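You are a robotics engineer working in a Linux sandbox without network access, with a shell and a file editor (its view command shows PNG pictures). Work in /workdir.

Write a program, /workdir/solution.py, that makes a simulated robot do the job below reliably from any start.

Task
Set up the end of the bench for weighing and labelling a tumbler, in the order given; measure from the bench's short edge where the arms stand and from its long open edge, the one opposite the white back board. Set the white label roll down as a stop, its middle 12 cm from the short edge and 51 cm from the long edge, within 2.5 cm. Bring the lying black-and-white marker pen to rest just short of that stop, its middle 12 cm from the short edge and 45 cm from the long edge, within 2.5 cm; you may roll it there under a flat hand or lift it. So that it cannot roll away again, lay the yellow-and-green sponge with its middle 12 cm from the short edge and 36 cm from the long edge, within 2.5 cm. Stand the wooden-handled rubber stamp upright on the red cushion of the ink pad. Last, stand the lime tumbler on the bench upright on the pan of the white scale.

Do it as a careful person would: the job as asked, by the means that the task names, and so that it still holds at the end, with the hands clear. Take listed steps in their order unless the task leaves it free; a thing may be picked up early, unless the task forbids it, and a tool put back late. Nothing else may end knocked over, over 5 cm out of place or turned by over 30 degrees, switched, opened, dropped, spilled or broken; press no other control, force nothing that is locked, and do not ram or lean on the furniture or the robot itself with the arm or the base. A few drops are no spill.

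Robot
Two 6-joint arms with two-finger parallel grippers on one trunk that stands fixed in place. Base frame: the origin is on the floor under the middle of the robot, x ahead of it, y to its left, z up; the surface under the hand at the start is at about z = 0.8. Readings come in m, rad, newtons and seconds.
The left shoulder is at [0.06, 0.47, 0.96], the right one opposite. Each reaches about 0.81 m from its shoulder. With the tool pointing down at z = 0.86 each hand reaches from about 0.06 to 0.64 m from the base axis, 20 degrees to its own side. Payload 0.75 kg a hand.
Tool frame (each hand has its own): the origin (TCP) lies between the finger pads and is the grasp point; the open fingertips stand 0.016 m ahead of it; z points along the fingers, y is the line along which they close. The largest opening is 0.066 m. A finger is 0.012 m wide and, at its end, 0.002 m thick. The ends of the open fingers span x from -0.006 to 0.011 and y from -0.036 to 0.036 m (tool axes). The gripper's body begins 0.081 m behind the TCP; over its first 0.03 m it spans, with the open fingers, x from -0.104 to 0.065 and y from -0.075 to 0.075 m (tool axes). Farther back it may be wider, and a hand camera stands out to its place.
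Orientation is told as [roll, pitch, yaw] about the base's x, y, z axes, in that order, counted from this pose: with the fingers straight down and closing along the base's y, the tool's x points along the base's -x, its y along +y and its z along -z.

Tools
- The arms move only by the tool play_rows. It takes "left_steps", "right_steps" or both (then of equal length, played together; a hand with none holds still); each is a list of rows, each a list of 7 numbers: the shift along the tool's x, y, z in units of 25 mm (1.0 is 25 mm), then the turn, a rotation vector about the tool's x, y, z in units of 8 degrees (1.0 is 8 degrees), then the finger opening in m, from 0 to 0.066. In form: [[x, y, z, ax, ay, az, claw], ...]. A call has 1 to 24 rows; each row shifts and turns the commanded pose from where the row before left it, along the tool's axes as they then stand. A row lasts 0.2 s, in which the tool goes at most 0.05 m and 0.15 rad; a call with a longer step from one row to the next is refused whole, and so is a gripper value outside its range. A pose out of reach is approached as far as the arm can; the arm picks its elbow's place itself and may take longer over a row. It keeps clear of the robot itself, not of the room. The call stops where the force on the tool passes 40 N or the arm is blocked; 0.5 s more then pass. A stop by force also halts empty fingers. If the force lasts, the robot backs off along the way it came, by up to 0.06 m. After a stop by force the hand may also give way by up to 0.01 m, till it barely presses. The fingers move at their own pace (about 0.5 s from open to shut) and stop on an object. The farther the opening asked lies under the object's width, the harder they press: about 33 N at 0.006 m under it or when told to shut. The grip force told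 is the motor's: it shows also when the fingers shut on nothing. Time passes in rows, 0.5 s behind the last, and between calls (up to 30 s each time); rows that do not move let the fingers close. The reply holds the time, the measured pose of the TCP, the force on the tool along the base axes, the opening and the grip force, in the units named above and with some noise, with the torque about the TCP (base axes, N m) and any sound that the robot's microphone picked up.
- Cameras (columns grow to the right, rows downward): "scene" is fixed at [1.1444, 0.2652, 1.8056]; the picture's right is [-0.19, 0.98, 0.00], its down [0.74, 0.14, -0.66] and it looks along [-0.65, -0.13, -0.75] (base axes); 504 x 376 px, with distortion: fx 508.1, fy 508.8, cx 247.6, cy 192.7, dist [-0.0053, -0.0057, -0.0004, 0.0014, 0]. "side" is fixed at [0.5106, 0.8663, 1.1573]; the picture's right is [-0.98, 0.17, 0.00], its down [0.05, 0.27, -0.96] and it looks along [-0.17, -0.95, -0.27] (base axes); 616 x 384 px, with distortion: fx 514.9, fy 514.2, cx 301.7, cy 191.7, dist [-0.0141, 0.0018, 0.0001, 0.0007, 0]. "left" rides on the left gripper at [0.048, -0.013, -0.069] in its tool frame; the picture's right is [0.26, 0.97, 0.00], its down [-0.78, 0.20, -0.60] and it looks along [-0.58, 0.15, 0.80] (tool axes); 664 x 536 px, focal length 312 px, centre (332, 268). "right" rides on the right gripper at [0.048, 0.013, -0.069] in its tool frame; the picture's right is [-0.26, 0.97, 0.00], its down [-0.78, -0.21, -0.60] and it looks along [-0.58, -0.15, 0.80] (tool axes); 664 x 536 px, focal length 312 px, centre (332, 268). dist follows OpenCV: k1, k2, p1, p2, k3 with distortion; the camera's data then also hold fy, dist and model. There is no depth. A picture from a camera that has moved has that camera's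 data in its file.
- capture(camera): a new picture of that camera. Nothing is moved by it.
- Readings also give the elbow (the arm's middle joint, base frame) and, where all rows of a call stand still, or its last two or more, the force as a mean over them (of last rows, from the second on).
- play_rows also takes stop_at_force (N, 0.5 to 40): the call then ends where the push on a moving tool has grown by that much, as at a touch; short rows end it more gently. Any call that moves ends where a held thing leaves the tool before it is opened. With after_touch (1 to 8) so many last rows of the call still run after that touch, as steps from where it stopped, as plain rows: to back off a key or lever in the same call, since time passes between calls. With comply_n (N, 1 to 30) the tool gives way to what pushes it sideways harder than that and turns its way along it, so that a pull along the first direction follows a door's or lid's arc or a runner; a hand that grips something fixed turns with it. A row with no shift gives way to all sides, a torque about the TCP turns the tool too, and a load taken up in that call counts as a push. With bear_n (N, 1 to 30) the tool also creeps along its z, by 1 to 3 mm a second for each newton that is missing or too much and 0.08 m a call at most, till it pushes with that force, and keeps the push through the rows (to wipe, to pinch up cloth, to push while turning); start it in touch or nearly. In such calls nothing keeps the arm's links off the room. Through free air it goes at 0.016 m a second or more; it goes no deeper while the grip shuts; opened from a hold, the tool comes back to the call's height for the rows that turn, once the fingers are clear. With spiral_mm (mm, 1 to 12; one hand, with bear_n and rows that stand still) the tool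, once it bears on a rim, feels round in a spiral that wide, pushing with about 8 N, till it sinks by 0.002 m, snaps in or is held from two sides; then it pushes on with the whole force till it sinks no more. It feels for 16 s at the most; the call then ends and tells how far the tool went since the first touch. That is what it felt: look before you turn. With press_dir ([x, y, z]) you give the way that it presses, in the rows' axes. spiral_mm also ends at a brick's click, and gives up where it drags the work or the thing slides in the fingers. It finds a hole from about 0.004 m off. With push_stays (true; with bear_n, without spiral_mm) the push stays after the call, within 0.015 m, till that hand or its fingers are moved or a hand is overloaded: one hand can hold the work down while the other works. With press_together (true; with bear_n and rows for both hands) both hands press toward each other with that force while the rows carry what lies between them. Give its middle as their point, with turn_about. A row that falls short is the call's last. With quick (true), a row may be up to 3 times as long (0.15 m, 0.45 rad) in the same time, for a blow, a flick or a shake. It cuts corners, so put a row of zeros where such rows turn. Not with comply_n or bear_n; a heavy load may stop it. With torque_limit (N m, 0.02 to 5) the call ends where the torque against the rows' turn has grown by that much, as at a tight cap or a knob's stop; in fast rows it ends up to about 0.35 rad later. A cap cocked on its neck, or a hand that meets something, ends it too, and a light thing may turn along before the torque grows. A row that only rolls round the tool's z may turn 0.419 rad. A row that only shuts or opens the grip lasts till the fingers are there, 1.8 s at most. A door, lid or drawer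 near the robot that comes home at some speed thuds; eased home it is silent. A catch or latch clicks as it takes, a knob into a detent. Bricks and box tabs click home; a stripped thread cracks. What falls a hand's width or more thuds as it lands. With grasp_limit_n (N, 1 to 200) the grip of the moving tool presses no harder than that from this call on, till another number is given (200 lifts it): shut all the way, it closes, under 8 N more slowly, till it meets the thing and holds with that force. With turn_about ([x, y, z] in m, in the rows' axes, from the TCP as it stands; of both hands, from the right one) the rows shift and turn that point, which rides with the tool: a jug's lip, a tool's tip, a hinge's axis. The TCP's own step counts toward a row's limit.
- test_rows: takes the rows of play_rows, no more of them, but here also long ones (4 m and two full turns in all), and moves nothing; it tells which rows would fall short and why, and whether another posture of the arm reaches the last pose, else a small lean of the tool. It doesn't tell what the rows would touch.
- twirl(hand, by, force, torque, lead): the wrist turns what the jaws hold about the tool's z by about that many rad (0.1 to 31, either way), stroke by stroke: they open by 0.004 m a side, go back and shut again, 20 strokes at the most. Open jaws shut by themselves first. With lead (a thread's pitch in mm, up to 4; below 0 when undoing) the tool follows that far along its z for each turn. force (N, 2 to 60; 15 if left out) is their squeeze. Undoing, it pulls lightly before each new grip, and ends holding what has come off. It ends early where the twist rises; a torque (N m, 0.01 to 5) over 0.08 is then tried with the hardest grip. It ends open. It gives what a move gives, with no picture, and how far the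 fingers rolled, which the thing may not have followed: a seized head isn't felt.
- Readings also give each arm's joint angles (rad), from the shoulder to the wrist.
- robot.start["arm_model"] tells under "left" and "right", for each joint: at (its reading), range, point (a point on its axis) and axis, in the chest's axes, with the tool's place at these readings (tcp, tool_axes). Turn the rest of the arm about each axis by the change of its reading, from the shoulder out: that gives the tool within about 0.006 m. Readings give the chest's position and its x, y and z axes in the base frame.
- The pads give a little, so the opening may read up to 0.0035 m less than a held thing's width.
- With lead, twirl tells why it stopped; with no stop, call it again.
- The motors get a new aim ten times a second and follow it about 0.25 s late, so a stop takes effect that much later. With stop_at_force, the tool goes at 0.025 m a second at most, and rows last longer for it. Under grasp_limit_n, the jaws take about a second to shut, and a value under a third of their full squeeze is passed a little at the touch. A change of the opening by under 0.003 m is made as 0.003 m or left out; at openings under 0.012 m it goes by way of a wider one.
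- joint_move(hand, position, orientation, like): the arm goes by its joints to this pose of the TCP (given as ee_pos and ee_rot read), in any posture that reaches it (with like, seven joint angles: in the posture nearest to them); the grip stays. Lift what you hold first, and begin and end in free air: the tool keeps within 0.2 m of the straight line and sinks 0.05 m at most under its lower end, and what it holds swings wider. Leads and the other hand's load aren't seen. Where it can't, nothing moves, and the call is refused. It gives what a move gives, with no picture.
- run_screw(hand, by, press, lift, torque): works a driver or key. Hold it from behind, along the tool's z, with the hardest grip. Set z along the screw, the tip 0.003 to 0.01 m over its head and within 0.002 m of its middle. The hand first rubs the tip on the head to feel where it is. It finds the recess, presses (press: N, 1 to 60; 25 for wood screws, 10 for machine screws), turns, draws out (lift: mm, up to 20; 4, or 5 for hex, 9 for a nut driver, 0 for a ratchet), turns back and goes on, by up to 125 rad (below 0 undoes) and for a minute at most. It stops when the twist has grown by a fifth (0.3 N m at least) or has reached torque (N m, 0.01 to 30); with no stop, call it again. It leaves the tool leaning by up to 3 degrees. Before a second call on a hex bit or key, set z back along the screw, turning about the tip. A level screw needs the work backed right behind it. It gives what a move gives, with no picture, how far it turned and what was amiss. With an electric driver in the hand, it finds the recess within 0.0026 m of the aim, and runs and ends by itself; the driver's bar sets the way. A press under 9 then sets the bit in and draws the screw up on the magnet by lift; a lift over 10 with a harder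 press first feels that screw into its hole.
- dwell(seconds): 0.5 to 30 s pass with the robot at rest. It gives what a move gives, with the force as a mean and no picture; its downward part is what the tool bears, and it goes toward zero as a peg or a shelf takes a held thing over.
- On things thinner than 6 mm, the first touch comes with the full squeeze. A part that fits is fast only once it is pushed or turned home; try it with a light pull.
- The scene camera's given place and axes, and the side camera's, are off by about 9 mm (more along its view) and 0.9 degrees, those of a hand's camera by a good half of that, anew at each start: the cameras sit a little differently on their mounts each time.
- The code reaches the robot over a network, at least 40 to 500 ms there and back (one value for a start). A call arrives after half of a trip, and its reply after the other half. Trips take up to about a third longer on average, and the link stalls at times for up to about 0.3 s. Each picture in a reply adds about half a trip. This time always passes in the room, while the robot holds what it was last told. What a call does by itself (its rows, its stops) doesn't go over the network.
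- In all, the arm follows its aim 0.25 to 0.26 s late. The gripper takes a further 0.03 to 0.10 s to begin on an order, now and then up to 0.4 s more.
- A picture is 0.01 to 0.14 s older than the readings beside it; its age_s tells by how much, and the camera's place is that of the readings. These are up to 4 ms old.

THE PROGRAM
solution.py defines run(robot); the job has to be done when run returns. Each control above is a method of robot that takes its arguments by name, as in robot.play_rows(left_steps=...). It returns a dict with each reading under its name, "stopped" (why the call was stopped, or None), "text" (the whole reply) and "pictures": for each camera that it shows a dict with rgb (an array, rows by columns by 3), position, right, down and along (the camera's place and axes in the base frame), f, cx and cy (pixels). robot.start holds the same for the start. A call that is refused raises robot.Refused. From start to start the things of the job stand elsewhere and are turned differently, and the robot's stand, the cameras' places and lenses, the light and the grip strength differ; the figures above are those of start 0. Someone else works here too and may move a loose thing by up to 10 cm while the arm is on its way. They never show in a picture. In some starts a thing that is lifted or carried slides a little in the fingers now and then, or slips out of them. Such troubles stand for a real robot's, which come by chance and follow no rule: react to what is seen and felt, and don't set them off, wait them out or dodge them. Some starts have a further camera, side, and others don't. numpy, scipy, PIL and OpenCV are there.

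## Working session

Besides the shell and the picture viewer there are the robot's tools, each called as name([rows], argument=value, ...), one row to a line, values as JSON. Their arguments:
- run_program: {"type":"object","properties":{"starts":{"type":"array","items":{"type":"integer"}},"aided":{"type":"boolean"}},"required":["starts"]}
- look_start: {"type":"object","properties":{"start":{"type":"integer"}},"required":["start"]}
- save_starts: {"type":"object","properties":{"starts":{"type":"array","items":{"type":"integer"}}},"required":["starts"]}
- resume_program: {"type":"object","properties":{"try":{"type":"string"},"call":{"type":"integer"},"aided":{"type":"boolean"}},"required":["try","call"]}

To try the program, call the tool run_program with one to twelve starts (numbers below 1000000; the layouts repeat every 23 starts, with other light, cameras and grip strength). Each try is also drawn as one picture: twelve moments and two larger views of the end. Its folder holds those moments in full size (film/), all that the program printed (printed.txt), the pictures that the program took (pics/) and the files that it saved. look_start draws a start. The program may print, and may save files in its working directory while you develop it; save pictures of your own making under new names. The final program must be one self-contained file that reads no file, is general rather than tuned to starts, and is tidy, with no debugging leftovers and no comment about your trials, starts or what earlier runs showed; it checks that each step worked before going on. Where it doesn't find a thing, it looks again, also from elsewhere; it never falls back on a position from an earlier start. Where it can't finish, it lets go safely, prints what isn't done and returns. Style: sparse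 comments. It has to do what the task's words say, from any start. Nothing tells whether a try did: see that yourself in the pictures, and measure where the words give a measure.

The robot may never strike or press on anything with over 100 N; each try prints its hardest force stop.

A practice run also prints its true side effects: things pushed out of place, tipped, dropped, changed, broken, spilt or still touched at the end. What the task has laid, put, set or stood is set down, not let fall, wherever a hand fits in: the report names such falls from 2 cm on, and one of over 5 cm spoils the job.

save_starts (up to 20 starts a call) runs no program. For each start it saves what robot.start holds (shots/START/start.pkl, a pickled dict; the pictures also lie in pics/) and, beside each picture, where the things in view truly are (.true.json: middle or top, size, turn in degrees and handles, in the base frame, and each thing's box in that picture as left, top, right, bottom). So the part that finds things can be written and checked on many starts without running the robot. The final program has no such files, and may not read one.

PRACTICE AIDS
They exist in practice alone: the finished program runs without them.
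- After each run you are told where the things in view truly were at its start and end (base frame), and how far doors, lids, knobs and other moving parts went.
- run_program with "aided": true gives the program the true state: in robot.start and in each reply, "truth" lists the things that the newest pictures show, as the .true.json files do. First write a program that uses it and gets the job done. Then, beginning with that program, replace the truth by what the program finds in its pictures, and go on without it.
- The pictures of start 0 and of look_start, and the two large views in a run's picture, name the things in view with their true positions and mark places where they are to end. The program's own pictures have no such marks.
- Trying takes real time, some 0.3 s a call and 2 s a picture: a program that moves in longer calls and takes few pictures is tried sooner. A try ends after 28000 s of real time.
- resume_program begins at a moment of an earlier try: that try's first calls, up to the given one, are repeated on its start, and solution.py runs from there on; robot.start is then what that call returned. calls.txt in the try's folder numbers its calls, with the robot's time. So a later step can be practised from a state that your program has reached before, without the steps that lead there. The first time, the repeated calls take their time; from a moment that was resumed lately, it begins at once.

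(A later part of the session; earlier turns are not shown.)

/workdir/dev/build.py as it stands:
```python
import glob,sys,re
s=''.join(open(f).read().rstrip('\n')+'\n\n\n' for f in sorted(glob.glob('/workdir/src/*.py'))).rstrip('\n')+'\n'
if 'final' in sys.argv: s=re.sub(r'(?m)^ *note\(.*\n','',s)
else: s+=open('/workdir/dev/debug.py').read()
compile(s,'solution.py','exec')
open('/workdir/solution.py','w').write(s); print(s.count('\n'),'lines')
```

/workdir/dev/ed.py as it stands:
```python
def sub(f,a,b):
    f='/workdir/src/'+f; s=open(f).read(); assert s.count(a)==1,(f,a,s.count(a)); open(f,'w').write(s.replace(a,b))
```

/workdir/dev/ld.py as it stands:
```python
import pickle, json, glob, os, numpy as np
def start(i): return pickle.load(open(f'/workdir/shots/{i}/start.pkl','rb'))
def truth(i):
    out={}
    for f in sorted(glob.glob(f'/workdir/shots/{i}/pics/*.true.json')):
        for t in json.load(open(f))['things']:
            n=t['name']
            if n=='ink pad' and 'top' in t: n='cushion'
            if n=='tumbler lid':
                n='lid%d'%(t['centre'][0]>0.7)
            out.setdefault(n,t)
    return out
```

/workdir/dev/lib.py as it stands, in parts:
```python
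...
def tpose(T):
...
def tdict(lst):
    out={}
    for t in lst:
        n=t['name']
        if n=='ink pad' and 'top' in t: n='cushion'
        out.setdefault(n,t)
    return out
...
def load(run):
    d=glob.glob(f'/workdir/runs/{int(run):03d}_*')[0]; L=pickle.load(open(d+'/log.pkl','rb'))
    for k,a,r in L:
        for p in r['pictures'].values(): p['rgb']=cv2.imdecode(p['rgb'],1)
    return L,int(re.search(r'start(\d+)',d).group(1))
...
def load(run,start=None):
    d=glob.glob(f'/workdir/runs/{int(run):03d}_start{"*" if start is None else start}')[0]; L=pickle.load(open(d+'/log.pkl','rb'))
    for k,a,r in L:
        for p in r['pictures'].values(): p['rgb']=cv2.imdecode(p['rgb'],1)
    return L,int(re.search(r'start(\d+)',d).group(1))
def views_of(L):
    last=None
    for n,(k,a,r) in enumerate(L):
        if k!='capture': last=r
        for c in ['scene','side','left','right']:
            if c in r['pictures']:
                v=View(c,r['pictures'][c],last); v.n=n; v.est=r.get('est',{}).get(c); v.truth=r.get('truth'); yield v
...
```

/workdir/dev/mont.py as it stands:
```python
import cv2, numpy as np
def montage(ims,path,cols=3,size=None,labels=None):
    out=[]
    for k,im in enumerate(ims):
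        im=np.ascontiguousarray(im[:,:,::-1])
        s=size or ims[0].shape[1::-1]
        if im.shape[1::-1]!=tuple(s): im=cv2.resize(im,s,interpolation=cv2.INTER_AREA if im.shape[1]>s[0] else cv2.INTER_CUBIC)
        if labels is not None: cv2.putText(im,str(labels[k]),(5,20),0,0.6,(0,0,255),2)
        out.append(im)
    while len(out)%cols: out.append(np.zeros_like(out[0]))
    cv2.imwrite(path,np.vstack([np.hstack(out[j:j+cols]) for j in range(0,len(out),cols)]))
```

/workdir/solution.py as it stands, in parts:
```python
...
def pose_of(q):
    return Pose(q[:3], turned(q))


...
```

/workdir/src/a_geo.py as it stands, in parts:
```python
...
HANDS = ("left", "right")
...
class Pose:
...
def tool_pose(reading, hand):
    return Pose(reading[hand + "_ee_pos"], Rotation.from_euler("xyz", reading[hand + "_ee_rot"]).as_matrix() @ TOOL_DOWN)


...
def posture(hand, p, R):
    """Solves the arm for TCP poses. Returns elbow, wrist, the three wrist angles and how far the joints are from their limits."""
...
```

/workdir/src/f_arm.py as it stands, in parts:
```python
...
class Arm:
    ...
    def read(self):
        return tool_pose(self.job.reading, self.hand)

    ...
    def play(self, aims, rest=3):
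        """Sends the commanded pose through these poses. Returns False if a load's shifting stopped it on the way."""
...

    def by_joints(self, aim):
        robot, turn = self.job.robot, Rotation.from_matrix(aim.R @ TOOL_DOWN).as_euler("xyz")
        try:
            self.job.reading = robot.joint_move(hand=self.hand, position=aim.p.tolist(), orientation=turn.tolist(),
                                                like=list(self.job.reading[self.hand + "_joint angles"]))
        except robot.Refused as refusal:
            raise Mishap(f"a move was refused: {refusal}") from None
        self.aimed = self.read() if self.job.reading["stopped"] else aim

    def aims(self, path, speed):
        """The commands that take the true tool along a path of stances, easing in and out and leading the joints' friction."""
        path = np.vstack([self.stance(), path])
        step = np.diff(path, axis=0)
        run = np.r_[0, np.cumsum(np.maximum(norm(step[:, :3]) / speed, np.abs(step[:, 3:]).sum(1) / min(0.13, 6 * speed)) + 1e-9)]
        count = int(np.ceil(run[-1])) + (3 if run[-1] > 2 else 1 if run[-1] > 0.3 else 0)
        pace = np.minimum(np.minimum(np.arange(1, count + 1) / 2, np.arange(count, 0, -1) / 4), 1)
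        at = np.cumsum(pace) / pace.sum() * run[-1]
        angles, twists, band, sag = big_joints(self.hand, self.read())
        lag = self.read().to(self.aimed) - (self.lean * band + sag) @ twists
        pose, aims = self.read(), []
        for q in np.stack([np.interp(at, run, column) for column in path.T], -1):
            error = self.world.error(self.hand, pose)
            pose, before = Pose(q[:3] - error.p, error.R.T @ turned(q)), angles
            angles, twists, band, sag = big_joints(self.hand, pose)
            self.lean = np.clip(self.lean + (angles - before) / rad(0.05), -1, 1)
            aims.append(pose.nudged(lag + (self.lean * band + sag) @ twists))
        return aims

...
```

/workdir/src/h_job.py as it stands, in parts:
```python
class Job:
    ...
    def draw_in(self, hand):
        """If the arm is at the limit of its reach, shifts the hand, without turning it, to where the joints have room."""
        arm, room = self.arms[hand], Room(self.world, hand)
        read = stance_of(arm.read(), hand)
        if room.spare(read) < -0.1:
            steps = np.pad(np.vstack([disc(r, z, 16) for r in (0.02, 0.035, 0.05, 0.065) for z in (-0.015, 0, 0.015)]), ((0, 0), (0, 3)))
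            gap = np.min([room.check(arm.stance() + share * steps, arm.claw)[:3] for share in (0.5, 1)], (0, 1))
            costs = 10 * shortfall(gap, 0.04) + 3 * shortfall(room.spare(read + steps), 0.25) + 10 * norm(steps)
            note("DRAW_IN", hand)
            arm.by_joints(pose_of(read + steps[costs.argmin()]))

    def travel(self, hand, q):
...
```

```bash
cd /workdir && python - <<'EOF'
exec(open('dev/ed.py').read())
sub('h_job.py',"            arm.by_joints(pose_of(read + steps[costs.argmin()]))\n","            arm.play([pose_of(read + share * steps[costs.argmin()]) for share in (0.35, 0.7, 0.9, 1)])\n")
s=open('src/f_arm.py').read()
a=s.index("    def by_joints"); b=s.index("    def aims(")
open('src/f_arm.py','w').write(s[:a]+s[b:])
EOF
python dev/build.py; grep -n "by_joints\|draw_in" solution.py; cat runs/036_start126/notes.txt | sed -n 1,200p | grep -n -i "stamp\|MISHAP\|look" | tail -60
```

```text
1821 lines
1488:    def draw_in(self, hand):
1501:        self.draw_in(hand)
75: 56   look right ro1.4 pe0.9 tu1.3 sc1.2  [3, -2, 6] [0.8, -2.1, -0.9]
78: 59   look right tu1.4 sc1.1 pe0.9  [2, -2, 6] [0.6, -2.0, -0.6]
82: 64   look right sc1.0  [2, -2, 6] [0.6, -2.0, -0.7]
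85: 66   look scene sp1.4 st0.7 pa1.4 tu1.4 sc1.3
86: 67   look right pa1.2  [3, -1, 5] [0.2, -1.8, -0.0]
94: 75   look right ro1.4 pe1.0 st1.0 pa1.1 tu1.3  [3, -1, 5] [0.5, -2.0, -0.2]
95: 76   look scene pe1.0 sp1.4 pa1.4 tu1.4 sc1.3
96: 77   look side pe0.8 tu1.2 sc1.3
102: 80   look left sp1.3 sc1.2  [5, -1, -1] [-0.8, 3.3, 0.9]
104: 82   look left sp1.4  [5, 0, -2] [-0.7, 3.2, 1.2]
114: 93   look left   [6, 2, -2] [-0.3, 3.0, 1.8]
117: 95   look scene st0.9 pa1.4 tu1.4 sc1.3
118: 96   look left tu1.2 sc1.3  [8, 5, 0] [1.4, 2.2, 1.8]
125:103   look left sp1.3 tu1.4 sc1.2  [7, 4, -1] [1.4, 2.2, 1.7]
127:105   look left ro1.1 pe1.0 sp1.3 tu1.4 sc1.3  [6, 4, -1] [1.5, 2.3, 1.4]
128:106   look scene sp1.3 pa1.4 tu1.4 sc1.3
129:107   look side pa1.3 tu1.4 sc1.3
131:107    option stamp right [118.0, 0.0, 48.0] -6.0 [0.0, 0.0, 0.0] 3.0486 0.9884
132:107    option stamp right [118.0, 0.0, 36.0] -6.0 [0.0, 0.0, 0.0] 3.3746 0.9438
133:107 PLAN stamp right  [118.0, -0.0, 48.0]
136:111   look right ro1.4 pe1.0 tu1.4 sc1.2  [-3, -7, -5] [-3.2, 1.2, -0.1]
137:111 MISHAP the stamp is not where it was
138:112   look scene ro1.4 pe1.1 sp1.4 pa1.4 tu1.4 sc1.3 st0.7
139:113   look side tu1.3 sc1.3
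140:114   look scene ro1.4 pe1.1 sp1.4 pa1.4 tu1.4 sc1.3 st0.8
141:115   look side tu1.3 sc1.3
142:115 FIND ['stamp'] right
144:118   look right ro1.4 pe1.2 sp1.3 st0.9 pa1.4 tu1.4  [3, -9, 3] [-0.9, -2.0, -1.9]
145:118    option stamp right [88.0, 0.0, 48.0] -26.0 [0.0, 0.0, 0.0] 3.5633 0.9318
146:118 PLAN stamp right  [88.0, 0.0, 48.0]
148:120   look right ro1.1 pe1.0 tu1.1 sc1.2  [-4, -6, -4] [-2.2, 1.4, 0.8]
149:120 MISHAP the stamp is not where it was
150:121   look scene ro1.4 pe1.1 sp1.4 pa1.4 tu1.4 sc1.3 st0.8
151:122   look side tu1.3 sc1.3
152:123   look scene ro1.4 pe1.1 sp1.4 pa1.4 tu1.4 sc1.3 st0.7
153:124   look side tu1.3 sc1.3
154:124 FIND ['stamp'] right
156:126   look right ro1.4 pe1.2 sp1.3 st1.0 pa1.4 tu1.4  [3, -9, 3] [-0.9, -2.0, -1.9]
157:126    option stamp right [118.0, 0.0, 36.0] -6.0 [0.0, 0.0, 0.0] 6.383 0.9417
158:126 PLAN stamp right  [118.0, 0.0, 36.0]
160:129   look right ro1.4 pe1.1 sp1.4 tu1.4 sc1.2 ST1.2  [-2, -8, -4] [-3.3, 0.6, -0.9]
161:129 MISHAP something has moved
162:130   look scene ro1.4 pe1.1 sp1.4 st0.7 pa1.4 tu1.4 sc1.3
163:131   look side tu1.3 sc1.4
164:132   look scene ro1.4 pe1.1 sp1.4 st1.0 pa1.4 tu1.4 sc1.3
165:133   look side tu1.3 sc1.3
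166:133    option stamp right [9.0, 0.0, 36.0] 14.0 [0.0, 0.0, 0.0] 2.6237 0.7558
167:133 PLAN stamp right  [9.0, 0.0, 36.0]
169:135   look right st1.3 pa1.3 tu1.4  [3, -3, 4] [-0.3, -1.3, -0.6]
171:137   look right st1.3 tu1.3  [3, -2, 3] [-0.3, -0.9, -0.3]
175:141   look right tu1.1  [2, -2, 3] [-0.2, -0.9, -0.1]
178:143   look right pa1.0 tu1.1  [2, -2, 4] [-0.3, -1.0, -0.4]
181:145   look scene ro1.4 pe1.1 sp1.4 pa1.3 tu1.4 sc1.3
184:146   look right   [0, -4, 1] [-1.2, 0.1, -0.9]
191:153   look right st1.3 pa1.2  [4, -4, 1] [-1.4, 1.3, -1.0]
192:154   look scene ro1.4 pe1.1 sp1.4 st1.4 pa1.0 tu1.4 sc1.3
193:155   look side tu1.3 sc1.3
194:155 PLACED stamp [0.251, -6.5272, 0.1046]
198:157   look right st1.3 pa1.2 tu1.4 sc1.1  [1, -2, 6] [0.6, -1.6, -0.5]
200:159   look right st1.4 pa1.2 tu1.4 sc1.2  [1, -1, 5] [0.3, -1.5, -0.5]
```

save_starts(starts=[140,141,142,143,144,145,146,147,148,149,150,151,152,153,154,155,156,157,158,159])

```text
shots/140: start.pkl, pics/000_scene.true.json, pics/000_right.true.json, pics/000_left.true.json, pics/000_side.true.json
shots/141: start.pkl, pics/000_scene.true.json, pics/000_right.true.json, pics/000_left.true.json, pics/000_side.true.json
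shots/142: start.pkl, pics/000_scene.true.json, pics/000_right.true.json, pics/000_left.true.json, pics/000_side.true.json
shots/143: start.pkl, pics/000_scene.true.json, pics/000_right.true.json, pics/000_left.true.json, pics/000_side.true.json
shots/144: start.pkl, pics/000_scene.true.json, pics/000_right.true.json, pics/000_left.true.json, pics/000_side.true.json
shots/145: start.pkl, pics/000_scene.true.json, pics/000_right.true.json, pics/000_left.true.json, pics/000_side.true.json
shots/146: start.pkl, pics/000_scene.true.json, pics/000_right.true.json, pics/000_left.true.json, pics/000_side.true.json
shots/147: start.pkl, pics/000_scene.true.json, pics/000_right.true.json, pics/000_left.true.json, pics/000_side.true.json
shots/148: start.pkl, pics/000_scene.true.json, pics/000_right.true.json, pics/000_left.true.json, pics/000_side.true.json
shots/149: start.pkl, pics/000_scene.true.json, pics/000_right.true.json, pics/000_left.true.json, pics/000_side.true.json
shots/150: start.pkl, pics/000_scene.true.json, pics/000_right.true.json, pics/000_left.true.json, pics/000_side.true.json
shots/151: start.pkl, pics/000_scene.true.json, pics/000_right.true.json, pics/000_left.true.json, pics/000_side.true.json
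shots/152: start.pkl, pics/000_scene.true.json, pics/000_right.true.json, pics/000_left.true.json, pics/000_side.true.json
shots/153: start.pkl, pics/000_scene.true.json, pics/000_right.true.json, pics/000_left.true.json, pics/000_side.true.json
shots/154: start.pkl, pics/000_scene.true.json, pics/000_right.true.json, pics/000_left.true.json, pics/000_side.true.json
shots/155: start.pkl, pics/000_scene.true.json, pics/000_right.true.json, pics/000_left.true.json, pics/000_side.true.json
shots/156: start.pkl, pics/000_scene.true.json, pics/000_right.true.json, pics/000_left.true.json, pics/000_side.true.json
shots/157: start.pkl, pics/000_scene.true.json, pics/000_right.true.json, pics/000_left.true.json, pics/000_side.true.json
shots/158: start.pkl, pics/000_scene.true.json, pics/000_right.true.json, pics/000_left.true.json, pics/000_side.true.json
shots/159: start.pkl, pics/000_scene.true.json, pics/000_right.true.json, pics/000_left.true.json, pics/000_side.true.json
```

```bash
cd /workdir && export OMP_NUM_THREADS=1 && cat dev/sh.py; python dev/sh.py 36 126 106 111 118 120 129 132; cat > dev/t41.py <<'EOF'
exec(open('/workdir/dev/lib.py').read())
L,s=load(36,126)
for v in views_of(L):
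    if v.truth and v.est:
        T=tpose(tdict(v.truth)); P=v.est[0]
        if 'stamp' in T and 'stamp' in P:
            print(v.n,v.name, np.round(T['stamp'].p,3), round(np.degrees(T['stamp'].yaw)), np.round(Pose(*P['stamp']).p,3), round(np.degrees(Pose(*P['stamp']).yaw)), 'stamp' in v.est[3])
import pickle
for i in range(140,160):
    S=pickle.load(open(f'/workdir/shots/{i}/start.pkl','rb'))
    print(i,[ (h,round(float(posture(h,tool_pose(S,h).p,tool_pose(S,h).R)[3]),2), round(S[h+'_joint angles'][3],2)) for h in HANDS])
EOF
python dev/t41.py
```

```text
# show pictures of a run with the estimate: sh.py run start n n n
exec(open('/workdir/dev/lib.py').read())
L,i=load(sys.argv[1],sys.argv[2]); want=[int(x) for x in sys.argv[3:]]; ims=[]
for v in views_of(L):
    if v.n in want:
        im=overlay(v,restore(v)) if v.est else np.uint8(np.clip(v.im*150,0,255))
        im=cv2.resize(im,(620,500)); cv2.putText(im,f'{v.n} {v.name}',(5,20),0,0.7,(255,255,0),2); ims.append(im)
c=2 if len(ims) in (2,4) else 3
while len(ims)%c: ims.append(0*ims[0])
cv2.imwrite('/workdir/dev/a.png',np.vstack([np.hstack(ims[k:k+c]) for k in range(0,len(ims),c)])[:,:,::-1])
2 right [ 0.474 -0.129  0.8  ] 83 [ 0.475 -0.136  0.8  ] 42 False
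4 right [ 0.474 -0.129  0.8  ] 83 [ 0.476 -0.136  0.8  ] 43 False
6 left [ 0.474 -0.129  0.8  ] 83 [ 0.475 -0.136  0.8  ] 43 False
8 left [ 0.474 -0.129  0.8  ] 83 [ 0.476 -0.136  0.8  ] 43 False
10 left [ 0.474 -0.129  0.8  ] 83 [ 0.475 -0.136  0.8  ] 43 False
11 scene [ 0.474 -0.129  0.8  ] 83 [ 0.475 -0.136  0.8  ] 42 False
12 side [ 0.474 -0.129  0.8  ] 83 [ 0.475 -0.136  0.8  ] 42 False
13 scene [ 0.474 -0.129  0.8  ] 83 [ 0.476 -0.136  0.8  ] 42 False
14 side [ 0.474 -0.129  0.8  ] 83 [ 0.476 -0.136  0.8  ] 42 False
16 right [ 0.474 -0.129  0.8  ] 83 [ 0.476 -0.136  0.8  ] 42 False
18 right [ 0.474 -0.129  0.8  ] 83 [ 0.476 -0.136  0.8  ] 42 False
20 right [ 0.474 -0.129  0.8  ] 83 [ 0.476 -0.136  0.8  ] 42 False
23 right [ 0.474 -0.129  0.8  ] 83 [ 0.476 -0.136  0.8  ] 42 False
25 right [ 0.474 -0.129  0.8  ] 83 [ 0.476 -0.136  0.8  ] 42 False
27 scene [ 0.474 -0.129  0.8  ] 83 [ 0.476 -0.136  0.8  ] 42 False
28 right [ 0.474 -0.129  0.8  ] 83 [ 0.476 -0.136  0.8  ] 42 False
36 right [ 0.474 -0.129  0.8  ] 83 [ 0.475 -0.136  0.8  ] 43 False
37 scene [ 0.474 -0.129  0.8  ] 83 [ 0.476 -0.136  0.8  ] 43 False
38 side [ 0.474 -0.129  0.8  ] 83 [ 0.476 -0.136  0.8  ] 43 False
41 left [ 0.474 -0.129  0.8  ] 83 [ 0.476 -0.136  0.8  ] 43 False
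44 left [ 0.474 -0.129  0.8  ] 83 [ 0.476 -0.136  0.8  ] 43 False
45 scene [ 0.474 -0.129  0.8  ] 83 [ 0.476 -0.136  0.8  ] 43 False
46 side [ 0.474 -0.129  0.8  ] 83 [ 0.476 -0.136  0.8  ] 43 False
47 scene [ 0.474 -0.129  0.8  ] 83 [ 0.476 -0.136  0.8  ] 43 False
48 side [ 0.474 -0.129  0.8  ] 83 [ 0.476 -0.136  0.8  ] 43 False
50 left [ 0.474 -0.129  0.8  ] 83 [ 0.476 -0.136  0.8  ] 43 False
51 scene [ 0.474 -0.129  0.8  ] 83 [ 0.476 -0.136  0.8  ] 43 False
52 side [ 0.474 -0.129  0.8  ] 83 [ 0.476 -0.136  0.8  ] 43 False
56 right [ 0.474 -0.129  0.8  ] 83 [ 0.476 -0.136  0.8  ] 43 False
59 right [ 0.474 -0.129  0.8  ] 83 [ 0.476 -0.136  0.8  ] 43 False
64 right [ 0.474 -0.129  0.8  ] 83 [ 0.476 -0.136  0.8  ] 43 False
66 scene [ 0.474 -0.129  0.8  ] 83 [ 0.476 -0.136  0.8  ] 43 False
67 right [ 0.474 -0.129  0.8  ] 83 [ 0.476 -0.136  0.8  ] 43 False
75 right [ 0.474 -0.129  0.8  ] 83 [ 0.476 -0.136  0.799] 43 False
76 scene [ 0.474 -0.129  0.8  ] 83 [ 0.476 -0.136  0.799] 43 False
77 side [ 0.474 -0.129  0.8  ] 83 [ 0.476 -0.136  0.799] 43 False
80 left [ 0.474 -0.129  0.8  ] 83 [ 0.476 -0.136  0.799] 43 False
82 left [ 0.474 -0.129  0.8  ] 83 [ 0.476 -0.136  0.799] 43 False
93 left [ 0.474 -0.129  0.8  ] 83 [ 0.476 -0.136  0.799] 43 False
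95 scene [ 0.474 -0.129  0.8  ] 83 [ 0.476 -0.136  0.799] 43 False
96 left [ 0.474 -0.129  0.8  ] 83 [ 0.475 -0.136  0.799] 43 False
103 left [ 0.474 -0.129  0.8  ] 83 [ 0.475 -0.137  0.799] 43 False
105 left [ 0.474 -0.129  0.8  ] 83 [ 0.475 -0.137  0.799] 43 False
106 scene [ 0.474 -0.129  0.8  ] 83 [ 0.475 -0.137  0.799] 43 False
107 side [ 0.474 -0.129  0.8  ] 83 [ 0.475 -0.137  0.799] 43 False
111 right [ 0.474 -0.129  0.8  ] 83 [ 0.475 -0.136  0.799] 43 False
112 scene [ 0.474 -0.129  0.8  ] 83 [ 0.476 -0.136  0.799] 43 False
113 side [ 0.474 -0.129  0.8  ] 83 [ 0.476 -0.136  0.799] 43 False
114 scene [ 0.474 -0.129  0.8  ] 83 [ 0.476 -0.136  0.799] 43 False
115 side [ 0.474 -0.129  0.8  ] 83 [ 0.476 -0.136  0.799] 43 False
118 right [ 0.474 -0.129  0.8  ] 83 [ 0.476 -0.137  0.799] 43 False
120 right [ 0.474 -0.129  0.8  ] 83 [ 0.476 -0.137  0.799] 43 False
121 scene [ 0.474 -0.129  0.8  ] 83 [ 0.476 -0.136  0.799] 43 False
122 side [ 0.474 -0.129  0.8  ] 83 [ 0.476 -0.136  0.799] 43 False
123 scene [ 0.474 -0.129  0.8  ] 83 [ 0.476 -0.136  0.799] 44 False
124 side [ 0.474 -0.129  0.8  ] 83 [ 0.476 -0.136  0.799] 44 False
126 right [ 0.474 -0.129  0.8  ] 83 [ 0.476 -0.137  0.799] 43 False
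129 right [ 0.474 -0.129  0.8  ] 83 [ 0.475 -0.137  0.8  ] 83 False
130 scene [ 0.474 -0.129  0.8  ] 83 [ 0.475 -0.137  0.8  ] 83 False
131 side [ 0.474 -0.129  0.8  ] 83 [ 0.475 -0.137  0.8  ] 83 False
132 scene [ 0.474 -0.129  0.8  ] 83 [ 0.475 -0.137  0.8  ] 84 False
133 side [ 0.474 -0.129  0.8  ] 83 [ 0.475 -0.137  0.8  ] 84 False
135 right [ 0.474 -0.129  0.8  ] 83 [ 0.476 -0.136  0.8  ] 83 False
137 right [ 0.474 -0.129  0.8  ] 83 [ 0.476 -0.136  0.8  ] 83 False
141 right [ 0.475 -0.129  0.8  ] 83 [ 0.476 -0.136  0.8  ] 83 False
143 right [ 0.474 -0.129  0.8  ] 83 [ 0.476 -0.136  0.8  ] 83 False
145 scene [ 0.681 -0.267  0.8  ] 89 [ 0.476 -0.136  0.8  ] 83 False
146 right [ 0.681 -0.267  0.8  ] 89 [ 0.476 -0.136  0.8  ] 83 False
153 right [ 0.687 -0.266  0.8  ] 88 [ 0.688 -0.276  0.814] 88 False
154 scene [ 0.687 -0.266  0.8  ] 88 [ 0.689 -0.276  0.814] 88 False
155 side [ 0.687 -0.266  0.8  ] 88 [ 0.689 -0.276  0.814] 88 False
157 right [ 0.687 -0.266  0.8  ] 88 [ 0.689 -0.276  0.814] 89 False
159 right [ 0.687 -0.266  0.8  ] 88 [ 0.689 -0.276  0.814] 88 False
164 right [ 0.687 -0.266  0.8  ] 88 [ 0.689 -0.276  0.814] 88 False
166 right [ 0.687 -0.266  0.8  ] 88 [ 0.689 -0.276  0.814] 88 False
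168 right [ 0.687 -0.266  0.8  ] 88 [ 0.689 -0.276  0.814] 88 False
170 right [ 0.687 -0.266  0.8  ] 88 [ 0.689 -0.276  0.814] 88 False
172 right [ 0.687 -0.266  0.8  ] 88 [ 0.689 -0.276  0.814] 88 False
174 scene [ 0.687 -0.266  0.8  ] 88 [ 0.689 -0.276  0.814] 88 False
175 right [ 0.687 -0.266  0.8  ] 88 [ 0.689 -0.276  0.814] 88 False
183 right [ 0.687 -0.266  0.8  ] 88 [ 0.689 -0.276  0.814] 88 False
184 scene [ 0.687 -0.266  0.8  ] 88 [ 0.689 -0.276  0.814] 88 False
185 side [ 0.687 -0.266  0.8  ] 88 [ 0.689 -0.276  0.814] 88 False
187 scene [ 0.687 -0.266  0.8  ] 88 [ 0.689 -0.276  0.814] 88 False
188 side [ 0.687 -0.266  0.8  ] 88 [ 0.689 -0.276  0.814] 88 False
189 left [ 0.687 -0.266  0.8  ] 88 [ 0.689 -0.276  0.814] 89 False
190 right [ 0.687 -0.266  0.8  ] 88 [ 0.689 -0.276  0.814] 89 False
140 [('left', 0.67, 1.73), ('right', 0.44, 1.51)]
141 [('left', 0.35, 1.11), ('right', 0.43, 1.4)]
142 [('left', -0.19, 0.38), ('right', 0.31, 1.47)]
143 [('left', -0.07, 0.66), ('right', 0.49, 1.51)]
144 [('left', 0.26, 1.03), ('right', 0.42, 1.39)]
145 [('left', -0.1, 0.6), ('right', 0.43, 1.6)]
146 [('left', 0.24, 1.02), ('right', 0.45, 1.48)]
147 [('left', -0.02, 0.74), ('right', 0.38, 1.36)]
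148 [('left', -0.21, 0.28), ('right', 0.62, 1.79)]
149 [('left', 0.49, 1.22), ('right', 0.5, 1.42)]
150 [('left', 0.32, 1.09), ('right', 0.52, 1.34)]
151 [('left', 0.11, 0.89), ('right', 0.6, 1.54)]
152 [('left', 0.41, 1.16), ('right', 0.49, 1.35)]
153 [('left', 0.35, 1.36), ('right', -0.0, 0.75)]
154 [('left', 0.16, 0.94), ('right', 0.51, 1.41)]
155 [('left', -0.1, 0.61), ('right', 0.51, 1.58)]
156 [('left', 0.01, 0.77), ('right', 0.41, 1.39)]
157 [('left', 0.14, 0.93), ('right', 0.33, 1.27)]
158 [('left', -0.16, 0.49), ('right', 0.34, 1.41)]
159 [('left', 0.16, 0.94), ('right', 0.53, 1.53)]
```

View /workdir/dev/a.png

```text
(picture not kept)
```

```bash
cd /workdir && cat src/d_world.py
```

```text
# ---------------------------------------------------------------- estimation

class Marks:
    """Outline points of one body (in its own frame) and the pixels at which they were found."""

    def __init__(self, body, points, normal, pixels, sigma, weight):
        self.body, self.points, self.normal, self.pixels = body, points, normal, pixels
        self.sigma, self.weight = sigma, weight


def spread(xy, z, tilt, turn):
    return np.diag(np.square([xy, xy, z, tilt, tilt, turn]))


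class Estimate:
    """Poses of several bodies with their joint uncertainty (shift and turn of each, in the base frame)."""

    def __init__(self, names):
        self.slot = {name: slice(6 * k, 6 * k + 6) for k, name in enumerate(names)}
        self.pose = {}
        self.cov = np.zeros((6 * len(names),) * 2)

    def reset(self, name, pose, cov):
        s = self.slot[name]
        self.cov[s, :] = self.cov[:, s] = 0
        self.cov[s, s] = cov
        self.pose[name] = pose

    def loosen(self, name, cov):
        self.cov[self.slot[name], self.slot[name]] += cov

    def aim(self, view):
        pass

    def placed(self, view, body):
        return self.pose[body]

    def camera_terms(self, view, body, points, pull, J):
        pass

    def rows(self, view, marks):
        pose = self.placed(view, marks.body)
        points = pose(marks.points)
        miss = ((view.project(points)[0] - marks.pixels) * marks.normal).sum(1)
        pull = view.pull(points, marks.normal)
        J = np.zeros((len(points), len(self.cov)))
        J[:, self.slot[marks.body]] = np.c_[pull, np.cross(points - pose.p, pull)]
        self.camera_terms(view, marks.body, points, pull, J)
        return miss, J

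    def fit(self, view, measure, rounds):
        """Robust Gauss-Newton update; measure(k) gives the marks for round k. Returns how far the prior was strained."""
        prior, d = dict(self.pose), np.zeros(len(self.cov))
        gain, strain = np.eye(len(d)), 0.0
        for k in range(rounds):
            self.aim(view)
            marks, width = measure(k)
            marks = [m for m in marks if len(m.points)]
            if not marks:
                break
            for _ in range(3):
                parts = [self.rows(view, m) for m in marks]
                miss, J = np.concatenate([p[0] for p in parts]), np.vstack([p[1] for p in parts])
                sigma = np.concatenate([m.sigma for m in marks])
                w = np.concatenate([np.full(len(m.points), m.weight) for m in marks])
                w = w / sigma ** 2 / (1 + (miss / (width * sigma)) ** 2) ** 2
                info, push = (J.T * w) @ J, (J.T * w) @ (J @ d - miss)
                gain = np.linalg.inv(np.eye(len(d)) + self.cov @ info)
                d = gain @ self.cov @ push
                strain = d @ (push - info @ d)
                self.pose = {name: pose.nudged(d[self.slot[name]]) for name, pose in prior.items()}
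                self.aim(view)
        self.cov = gain @ self.cov
        self.cov = (self.cov + self.cov.T) / 2
        return strain


def crossing(part, pose, eye, points, margin):
    """Where the rays from the eye through the points enter a part (1 is at the point); inf where they miss it."""
    local = pose.inv()
    eye = local(eye)
    gap = margin - part.planes[:, :3] @ eye - part.planes[:, 3]
    rate = (local(points) - eye) @ part.planes[:, :3].T
    t = gap / np.where(np.abs(rate) < 1e-9, 1e-9, rate)
    enter, leave = np.where(rate < 0, t, 0).max(1), np.where(rate >= 0, t, np.inf).min(1)
    return np.where(enter < leave, enter, np.inf)


def unhidden(view, name, points, others):
    """Which points of a thing are not behind one of the others."""
    keep = np.ones(len(points), bool)
    for other, pose in others.items():
        for part in PARTS[other] if other not in (name, "scale") else ():
            if part.planes is not None:
                keep &= crossing(part, pose, view.cam.p, points, 0.003) > 1
    return keep


def trace(view, name, pose, others, reach_px, reach_m):
    """Looks for a thing's outline near a pose. Returns its marks, the share of the visible outline that fits, and
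    the share of the whole outline that is visible."""
    marks, fitting, visible, whole = [], 0.0, 0.0, 0.0
    for part in PARTS[name]:
        points, normal = view.outline(pose(part.points))
        whole += part.weight
        local = pose.inv()(points)
        keep = part.clear(*local.T)
        count = max(keep.sum(), 1)
        uv, depth = view.project(points)
        keep &= view.free(uv) & view.free(uv + 3 * normal)
        if not keep.any():
            continue
        for other in PARTS[name]:
            if other is not part and other.planes is not None:
                same = other.channel == part.channel
                enter = crossing(other, pose, view.cam.p, points, 0.0008 if same else -0.0005)
                keep &= enter > (1e6 if same else 1 - 0.0015 / depth)
        keep &= unhidden(view, name, points, others)
        if not keep.any():
            continue
        local, normal, uv, scale = local[keep], normal[keep], uv[keep], view.f[0] / depth[keep]
        pixels, found = view.edges(part.channel, uv, normal, np.minimum(reach_px + reach_m * scale, 30))
        sigma = np.hypot(0.45, part.slack * scale)
        visible += part.weight * keep.sum() / count
        fitting += part.weight * (found & (norm(pixels - uv) < 1.8 * sigma + 0.3)).sum() / count
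        marks.append(Marks(name, local[found], normal[found], pixels[found], sigma[found], part.weight * min(1, 10 / count)))
    return marks, fitting / max(visible, 1e-6), visible / whole


def colour_scores(view, name, pose, others):
    """For each group of a thing's probes that is in view: whether its colour is wanted, and how much of it is there."""
    for key, sign, points in PROBES[name]:
        uv, depth = view.project(pose(points))
        values = view.sample(view.colour_class(key), uv[None])[0] * (depth > 0.01) * unhidden(view, name, pose(points), others)
        if np.count_nonzero(values) > 0.3 * len(values):
            yield sign, values.sum() / np.count_nonzero(values)


def vacant(view, name, pose, others):
    return any(sign > 0 and score < -0.3 for sign, score in colour_scores(view, name, pose, others))


class Sighting:
    """One thing fitted by itself to one picture, with room for the camera's error (slack) or with a given leeway."""

    def __init__(self, view, name, pose, others, slack=0.0, cov=None):
        if cov is None:
            ray = pose.p - view.cam.p
            cov = spread(0.012, 0.004, slack, rad(12) if PERIOD[name] else 0)
            cov[:3, :3] += np.outer(ray, ray) * slack ** 2
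        own = Estimate([name])
        own.reset(name, pose, cov)
        stages = ((3, 0.007, 6), (2.5, 0.003, 3), (2, 0.0012, 2))
        self.strain = own.fit(view, lambda k: (trace(view, name, own.pose[name], others, *stages[k][:2])[0], stages[k][2]), 3)
        self.name, self.pose = name, own.pose[name]
        self.marks, self.support, self.shown = trace(view, name, self.pose, others, 2, 0.0012)
        self.colour = min((sign * score for sign, score in colour_scores(view, name, self.pose, {})), default=-1.0)
        self.quality = self.support * min(1, 0.45 + self.shown) + 0.4 * self.colour - 0.02 * self.strain

    @property
    def sound(self):
        return self.support > 0.55 and self.shown > 0.25 and self.colour > -0.15 and self.strain < 16

    def anchor(self, view):
        middle = np.vstack([m.points for m in self.marks]).mean(0)
        uv, depth = view.project(self.pose(middle))
        sigma = np.full(2, np.hypot(1.5, 0.002 * view.f[0] / depth))
        return Marks(self.name, np.array([middle] * 2), np.eye(2), np.array([uv] * 2), sigma, 1.0)


def in_fingers(view, name, grip):
    """The held thing's pose in the hand, where it may have slid down or pivoted; None if the picture does not tell."""
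    pinch, axes = view.tool(PINCH), view.tool.R
    twist = rad(6 if name == "stamp" else 2)
    leeway = np.diag(np.square([0.005, 0.0015, 0.005, twist, rad(7), twist]))

    def fitted(drop, tilt):
        turn = rot(axes[:, 1] * tilt)
        pose = Pose(pinch - turn @ pinch, turn) * (view.tool * grip).shifted(-drop * UP)
        A = np.block([[axes, np.cross(np.eye(3), pose.p - pinch).T @ axes], [np.zeros((3, 3)), axes]])
        found = Sighting(view, name, pose, {}, cov=A @ leeway @ A.T)
        found.quality -= 2 * drop + 0.1 * abs(tilt)
        points, normal = view.outline(found.pose(PARTS[name][0].points))
        if name == "tumbler" and len(points):
            beyond = view.project(points)[0] + 16 * normal
            found.quality -= 4 * (view.sample(view.colour_class("lime"), beyond[None]) > 0).mean()
        return found

    best = max((fitted(drop, rad(tilt)) for drop in np.arange(0, 0.035, 0.008) for tilt in range(-36, 37, 12)), key=lambda s: s.quality)
    view.cache.clear()
    note("  load", best.quality, best.support, best.shown, best.colour, best.strain)
    return view.tool.inv() * best.pose if best.sound else None


class World(Estimate):
    """The things, the bench's corner, the errors of the fixed cameras and of the hands, the offsets in the arms' joints
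    that cause most of the latter, and the hand cameras' mounts."""

    def __init__(self):
        super().__init__(THINGS + ("bench", "scene", "side") + tuple(h + part for h in HANDS for part in ("", " joints", " mount")))
        self.mount, self.calibrated, self.posture, self.twists = {}, set(), {}, dict.fromkeys(HANDS, 0)
        self.lost, self.sure, self.finder, self.held = set(), set(), {}, None
        self.grip, self.texture, self.far = None, None, 0.0
        for name in ("scene", "side"):
            self.reset(name, Pose(), spread(0.009, 0.009, rad(0.8), rad(0.8)))
        for hand in HANDS:
            self.reset(hand, Pose(), spread(0.004, 0.004, rad(0.8), rad(0.8)))
            self.reset(hand + " joints", Pose(), np.diag(rad([1, 0.4, 0.4, 3, 2, 3]) ** 2))

    def error(self, hand, read):
        """The error to expect of a hand that reads this pose."""
        return self.pose[hand].nudged(Pose().to(self.pose[hand + " joints"]) @ (joint_twists(hand, read) - self.twists[hand]))

    def tool(self, hand, read):
        error = self.error(hand, read)
        return Pose(read.p + error.p, error.R @ read.R)

    def aim(self, view):
        if view.name in HANDS:
            view.tool = self.tool(view.name, view.given * self.mount[view.name].inv())
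            view.cam = view.tool * self.pose[view.name + " mount"]
        else:
            error = self.pose[view.name]
            view.cam = Pose(view.given.p + error.p, error.R @ view.given.R)

    def placed(self, view, body):
        return view.tool if body in HANDS else self.pose[body]

    def camera_terms(self, view, body, points, pull, J):
        swing = np.cross(points - view.cam.p, pull)
        if view.name in HANDS:
            J[:, self.slot[view.name]] -= np.c_[pull, np.cross(points - view.tool.p, pull)]
            J[:, self.slot[view.name + " mount"]] = -np.c_[pull @ view.tool.R, swing @ view.tool.R]
        else:
            J[:, self.slot[view.name]] = -np.c_[pull, swing]

    def known(self):
        return {n: self.pose[n] for n in THINGS if n in self.pose and n not in self.lost and n != self.held}

    def hold(self, name, hand, grip):
        self.held, self.grip, self.texture = name, (hand, grip), None

    def release(self, pose, doubt):
        name, self.held = self.held, None
        place = Pose([*pose.p[:2], self.ground(name, pose.p)], upright(pose.R))
        self.reset(name, place, spread(doubt, 0.0003, 0.003, 20 * doubt if PERIOD[name] else 0))
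        self.sure.discard(name)

    def calibrate(self, view):
        """Finds where the hand's camera sits from the outline of its open fingers."""
        hand, name = view.name, view.name + " mount"
        opening = view.reading[hand + "_opening"]
        fingers = [np.vstack([finger_cut(side, opening, back) for back in (0, 0.04)]) for side in (-1, 1)]
        blocked, view.blocked = view.blocked, np.zeros_like(view.blocked)

        def outline():
            points, normal = (np.vstack(part) for part in zip(*(view.outline(view.tool(f)) for f in fingers)))
            local = view.tool.inv()(points)
            near = local[:, 2] > TIP - 0.035
            return local[near], normal[near]

        def measure(k):
            local, normal = outline()
            reach = np.full(len(local), (9.0, 4.0, 2.5)[k])
            pixels, found = view.edges("dark", view.project(view.tool(local))[0], normal, reach)
            return [Marks(hand, local[found], normal[found], pixels[found], np.full(found.sum(), 0.5), 0.3)], (8, 3, 1.5)[k]

        self.reset(name, self.mount[hand], np.zeros((6, 6)))
        self.aim(view)
        local, normal = outline()
        steps = np.arange(-0.02, 0.0201, 0.002)
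        shifts = np.array(np.meshgrid(steps, steps, steps)).reshape(3, -1).T
        uv = view.project(view.tool(local[None] - shifts[:, None]))[0]
        dark = cv2.GaussianBlur(np.clip((0.55 - view.im[:, :, 1]) / 0.15, -1, 1), (0, 0), 2)
        contrast = (view.sample(dark, uv - 5 * normal) - view.sample(dark, uv + 5 * normal)).mean(1)
        self.reset(name, self.mount[hand].shifted(shifts[contrast.argmax()]), spread(0.005, 0.005, 0.006, 0.006))
        self.fit(view, measure, 3)
        marks = measure(2)[0][0]
        if (np.abs(self.rows(view, marks)[0]) < 1).sum() > 0.65 * len(local):
            self.calibrated.add(hand)
        view.blocked = blocked

    def follow(self, hand, reading):
        """Carries a hand's error over to its present posture."""
        read, joints = tool_pose(reading, hand), np.array(reading[hand + "_joint angles"])
        twists, step = joint_twists(hand, read), np.eye(len(self.cov))
        step[self.slot[hand], self.slot[hand + " joints"]] = (twists - self.twists[hand]).T
        self.pose[hand], self.cov = self.error(hand, read), step @ self.cov @ step.T
        change = norm(joints - self.posture.get(hand, joints))
        self.posture[hand], self.twists[hand] = joints, twists
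        shift, turn = min(0.0008 + 0.004 * change, 0.005), min(rad(0.3 + 0.7 * change), rad(1.2))
        self.loosen(hand, spread(shift, shift, turn, turn))

    def mask_robot(self, view):
        for hand in HANDS:
            read = tool_pose(view.reading, hand)
            opening = view.reading[hand + "_opening"]
            if hand == view.name:
                for side in (-1, 1):
                    tip, back = (view.project(view.tool(finger_cut(side, opening, s)))[0] for s in (0, 0.04))
                    paint(view.blocked, np.vstack([tip, tip + 10 * (back - tip)]), 4)
                continue
            wrist, elbow = read([0, 0, -0.2]), np.array(view.reading[hand + "_elbow"])
            cube = np.vstack([grid((-1, 1), (-1, 1), z) for z in (-1, 1)]) * 0.036
            bodies = [np.vstack([a + cube, b + cube]) for a, b in ((shoulder(hand), elbow), (elbow, wrist), (wrist, read([0, 0, -0.1])))]
            bodies.append(read(np.vstack([grid((-0.104, 0.065), (-0.075, 0.075), z) for z in (-0.081, -0.14)])))
            bodies += [read(np.vstack([finger_cut(side, opening, s) for s in (0, 0.097)])) for side in (-1, 1)]
            for body in bodies:
                uv, depth = view.project(body)
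                if (depth > 0.02).all():
                    paint(view.blocked, uv, 4)

    def mask_load(self, view):
        hand, grip = self.grip
        pose = (view.tool if view.name == hand else self.tool(hand, tool_pose(view.reading, hand))) * grip
        for part in PARTS[self.held]:
            uv, depth = view.project(pose(part.points))
            if (depth > 0.01).sum() > 2:
                paint(view.blocked, uv[depth > 0.01], 14 if view.name == hand else 4)

    def stirred(self, view):
        """Whether the held thing looks different from how it did in the hand's picture before."""
        level, inside = np.log(view.im[:, :, 1] + 0.05), np.zeros_like(view.blocked)
        before, self.texture = self.texture, cv2.GaussianBlur(level, (0, 0), 1.5) - cv2.GaussianBlur(level, (0, 0), 4)
        for part in PARTS[self.held]:
            uv, depth = view.project((view.tool * self.grip[1])(part.points))
            if (depth > 0.01).sum() > 2:
                paint(inside, uv[depth > 0.01], 0)
        inside = cv2.erode(inside & (1 - view.blocked), np.ones((21, 21), np.uint8)) > 0
        note("  stirred", before is not None and 100 * (np.abs(self.texture - before)[inside] > 0.1).mean(), inside.sum())
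        return before is not None and (np.abs(self.texture - before)[inside] > 0.1).sum() >= 0.004 * inside.sum()

    def on_bench(self, points, margin):
        if "bench" not in self.pose:
            return np.ones(points.shape[:-1], bool)
        x, y = np.moveaxis(self.pose["bench"].inv()(points), -1, 0)[:2]
        return (x > margin) & (y < -margin) & (y > margin - BOARD_FROM_EDGE)

    def ground(self, name, p):
        """The height of what a thing stands on at that place."""
        for other, half, height in (("pad", (0.051, 0.032), 0.014), ("scale", (0.085, 0.11), 0.018)):
            if name not in ("pad", "scale") and other in self.known() and (np.abs(self.pose[other].inv()(p)[:2]) < half).all():
                return TOP + height
        return TOP

    def sight(self, view, name, slack):
        others = self.known()
        old, found = others.get(name), []
        if old:
            tracked = Sighting(view, name, old, others, slack)
            if tracked.sound and tracked.support > 0.8 and tracked.shown > 0.5:
                return tracked
            found.append(tracked)

        def allowed(points):
            return self.on_bench(points, -0.01) & (not old or name not in self.sure or norm(points - old.p) < 0.16)

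        for _, pose in search(view, name, allowed, count=6 if name == "scale" else 3):
            if old:
                turn = wrap(pose.yaw - old.yaw, PERIOD[name]) if PERIOD[name] else 0
                pose = Pose(pose.p, rot_z(old.yaw + turn))
            found.append(Sighting(view, name, pose, others, slack))
        return max((s for s in found if s.sound), key=lambda s: s.quality, default=None)

    def oddness(self, view, sightings):
        anchors = [s.anchor(view) for s in sightings]
        parts = [self.rows(view, a) for a in anchors]
        miss, J = np.concatenate([p[0] for p in parts]), np.vstack([p[1] for p in parts])
        info = np.linalg.inv(J @ self.cov @ J.T + np.diag(np.concatenate([a.sigma for a in anchors]) ** 2))
        odd = (info @ miss).reshape(-1, 2)
        return [o @ np.linalg.solve(info[2 * k:2 * k + 2, 2 * k:2 * k + 2], o) for k, o in enumerate(odd)]

    def agreeing(self, view, sightings):
        """Those sightings that fit the things' known places under one camera pose."""
        sightings = [s for s in sightings if self.oddness(view, [s])[0] < 20
                     and (not PERIOD[s.name] or abs(wrap(s.pose.yaw - self.pose[s.name].yaw)) < rad(14))]
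        while sightings:
            odd = self.oddness(view, sightings)
            if max(odd) < 18:
                break
            sightings.pop(int(np.argmax(odd)))
        return sightings

    def convincing(self, view, sighting):
        """Whether a sighting is good enough to replace what is known of the thing's place."""
        name, old = sighting.name, self.known().get(sighting.name)
        if old is None or vacant(view, name, old, self.known()):
            return sighting.quality > 0.9 and sighting.shown > 0.45
        return sighting.quality > 1.1 and sighting.shown > 0.55 and (name not in self.sure or norm(sighting.pose.p - old.p) < 0.05)

    def bare(self, view, points, border):
        """The pixels of points on the bench, and which of them are neither out of the picture nor behind something."""
        covered = view.blocked.copy()
        for name, pose in self.known().items():
            for part in PARTS[name]:
                uv, depth = view.project(pose(part.points))
                if (depth > 0.02).sum() > 2:
                    paint(covered, uv[depth > 0.02], round(0.006 * view.f[0] / max(depth.mean(), 0.05)))
        uv, depth = view.project(points)
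        return uv, view.free(uv, border, covered) & (depth > 0.05)

    def line_evidence(self, view, points, run, turns):
        """For each turn and offset: how much of that line on the bench's plane shows as a step, and how much is in view."""
        uv, valid = self.bare(view, points, 6)
        valid[:5] = valid[-5:] = False
        valid &= np.roll(valid, 5, 0) & np.roll(valid, -5, 0)
        flat = view.sample(view.channel("any"), uv)
        step = np.roll(flat, 1, 0) - np.roll(flat, -1, 0)
        step = np.clip((step - (np.roll(step, 4, 0) + np.roll(step, -4, 0)) / 3) / 0.035, -1, 1) * valid
        rows = np.arange(len(points))[:, None] + np.rint(run * np.tan(turns)[:, None, None] / 0.002).astype(int)
        index = rows.clip(0, len(points) - 1), np.arange(len(run))
        count = valid[index].sum(2)
        share = np.abs(step[index].reshape(len(turns), len(points), 5, -1).sum(3)).sum(2) / np.maximum(count, 80)
        return 0.8 * maximum_filter1d(share, 5) + 0.2 * share, np.sqrt(count / len(run))

    def find_bench(self, views):
        """Looks outward from the things for the two straight edges on which the pictures agree."""
        middle = np.median([pose.p for pose in self.known().values()], 0) * [1, 1, 0] + TOP * UP
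        turns, offsets, lines = rad(np.arange(-6, 6.1, 0.4)), np.arange(0.02, 0.6, 0.002), []
        for out, along, first in np.array([[[-1, 0, 0], [0, 1, 0], [0, -0.25, 0]], [[0, 1, 0], [1, 0, 0], [0.05, 0, 0]]]):
            run = np.arange(-100, 100) * 0.002
            centre = middle + first * [1, 0, 0]
            points = centre + offsets[:, None, None] * out + run[:, None] * along
            share, weight = np.array([self.line_evidence(view, points, run, turns) for view in views]).swapaxes(0, 1)
            score = (share * weight).sum(0) / (weight.sum(0) + 0.3)
            best = score.max(0)
            if best.max() < 0.4:
                return False
            k = int(np.argmax(best > max(0.4, 0.75 * best.max())))
            k += int(best[k:k + 5].argmax())
            turn = turns[score[:, k].argmax()]
            normal = np.cos(turn) * out - np.sin(turn) * along
            lines.append((normal, normal @ (centre + offsets[k] * out)))
        (short, short_at), (long, long_at) = lines
        if abs(short @ long) > 0.05:
            return False
        corner = np.linalg.solve([short, long, UP], [short_at, long_at, TOP])
        yaw = (np.arctan2(-short[1], -short[0]) + np.arctan2(-long[0], long[1])) / 2
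        self.reset("bench", Pose(corner, rot_z(yaw)), spread(0.008, 0.0003, 0.001, rad(1.5)))
        self.lost |= {name for name, pose in self.known().items() if not self.on_bench(pose.p, 0)}
        self.sure -= self.lost
        return True

    def bench_marks(self, view, reach):
        marks = []
        along = np.arange(0.015, 0.7, 0.015)
        lines = ((np.c_[0 * along, -along, 0 * along], [-1, 0, 0]), (np.c_[along, 0 * along, 0 * along], [0, 1, 0]))
        for local, out in lines if "bench" in self.pose else ():
            bench = self.pose["bench"]
            uv, keep = self.bare(view, bench(local), 8)
            normal = view.project(bench(local + 0.002 * np.cross(UP, out)))[0] - uv
            normal = normal[:, ::-1] * [1, -1] / norm(normal).clip(1e-9)[:, None]
            if keep.sum() < 4 or (view.cam.p - bench.p) @ bench.R @ out > 0.02:
                continue
            scale = view.f[0] / view.project(bench(local[keep]))[1]
            pixels, found = view.edges("any", uv[keep], normal[keep], 1.5 + reach * scale, 4)
            marks.append(Marks("bench", local[keep][found], normal[keep][found], pixels[found],
                               np.hypot(0.6, 0.001 * scale[found]), min(1, 6 / keep.sum())))
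        return marks

    def observe(self, view):
        """Updates everything from one picture and returns the things that it shows."""
        hand = view.name if view.name in HANDS else None
        if hand:
            self.mount.setdefault(hand, tool_pose(view.reading, hand).inv() * view.given)
            self.follow(hand, view.reading)
            if hand not in self.calibrated:
                self.calibrate(view)
        self.aim(view)
        self.mask_robot(view)
        if self.held:
            if hand == self.grip[0] and self.held in UPRIGHT and self.stirred(view):
                self.grip = hand, in_fingers(view, self.held, self.grip[1]) or self.grip[1]
            self.mask_load(view)
        slack = 0.07 if hand else 0.025
        seen = {n: s for n in THINGS if n != self.held for s in [self.sight(view, n, slack)] if s}
        stayed = self.agreeing(view, (s for n, s in seen.items() if n in self.known()))
        trial = self.cov.copy(), dict(self.pose)
        self.fit(view, lambda k: ([m for s in stayed for m in s.marks], (60, 8)[k]), 2)
        shown = {s.name for s in stayed}
        fresh = {}
        for name in THINGS:
            if name in shown or name == self.held:
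                continue
            if name in self.known():
                again = Sighting(view, name, self.pose[name], self.known(), 0.02)
                if again.sound and norm(again.pose.p - self.pose[name].p) < 0.012:
                    stayed.append(again)
                    continue
            if name in seen and self.convincing(view, seen[name]):
                fresh[name] = seen[name]
        cam = view.cam
        self.cov, self.pose = trial
        self.aim(view)
        for name, s in fresh.items():
            moved = cam * view.cam.inv() * s.pose
            middle = PARTS[name][0].points.mean(0)
            ray = moved(middle) - cam.p
            p = moved.p
            for _ in range(2):
                p = cam.p + ray * (self.ground(name, p) + middle[2] - cam.p[2]) / ray[2] - rot_z(moved.yaw) @ middle
            self.reset(name, Pose(p, rot_z(moved.yaw)), spread(0.1, 0.0003, 0.003, 0.5 if PERIOD[name] else 0))
            self.lost.discard(name)
        # A fixed camera would only repeat its own mistake, so another one has to confirm what it finds.
        confirmed = {s.name for s in stayed if s.quality > 0.85 and (hand or self.finder.get(s.name) != view.name)}
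        self.finder = {n: camera for n, camera in self.finder.items() if n not in confirmed} | dict.fromkeys(fresh, view.name)
        self.sure = (self.sure | confirmed) - set(fresh)
        used = stayed + list(fresh.values())

        def measure(k):
            if k < 2:
                return [m for s in used for m in s.marks], (60, 6)[k]
            marks = [m for s in used for m in trace(view, s.name, self.pose[s.name], self.known(), 2, 0.0012)[0]]
            return marks + self.bench_marks(view, (0.008, 0.003)[k - 2]), (3, 2)[k - 2]

        self.fit(view, measure, 4)
        view.cache.clear()
        self.far = max([self.far] + [pose.p[0] + 0.07 for name, pose in self.known().items() if name in self.sure])
        note("  look", view.name, " ".join((s.name[:2].upper() if s.name in fresh else s.name[:2]) + "%.1f" % s.quality for s in used))
        return {s.name for s in used}
```

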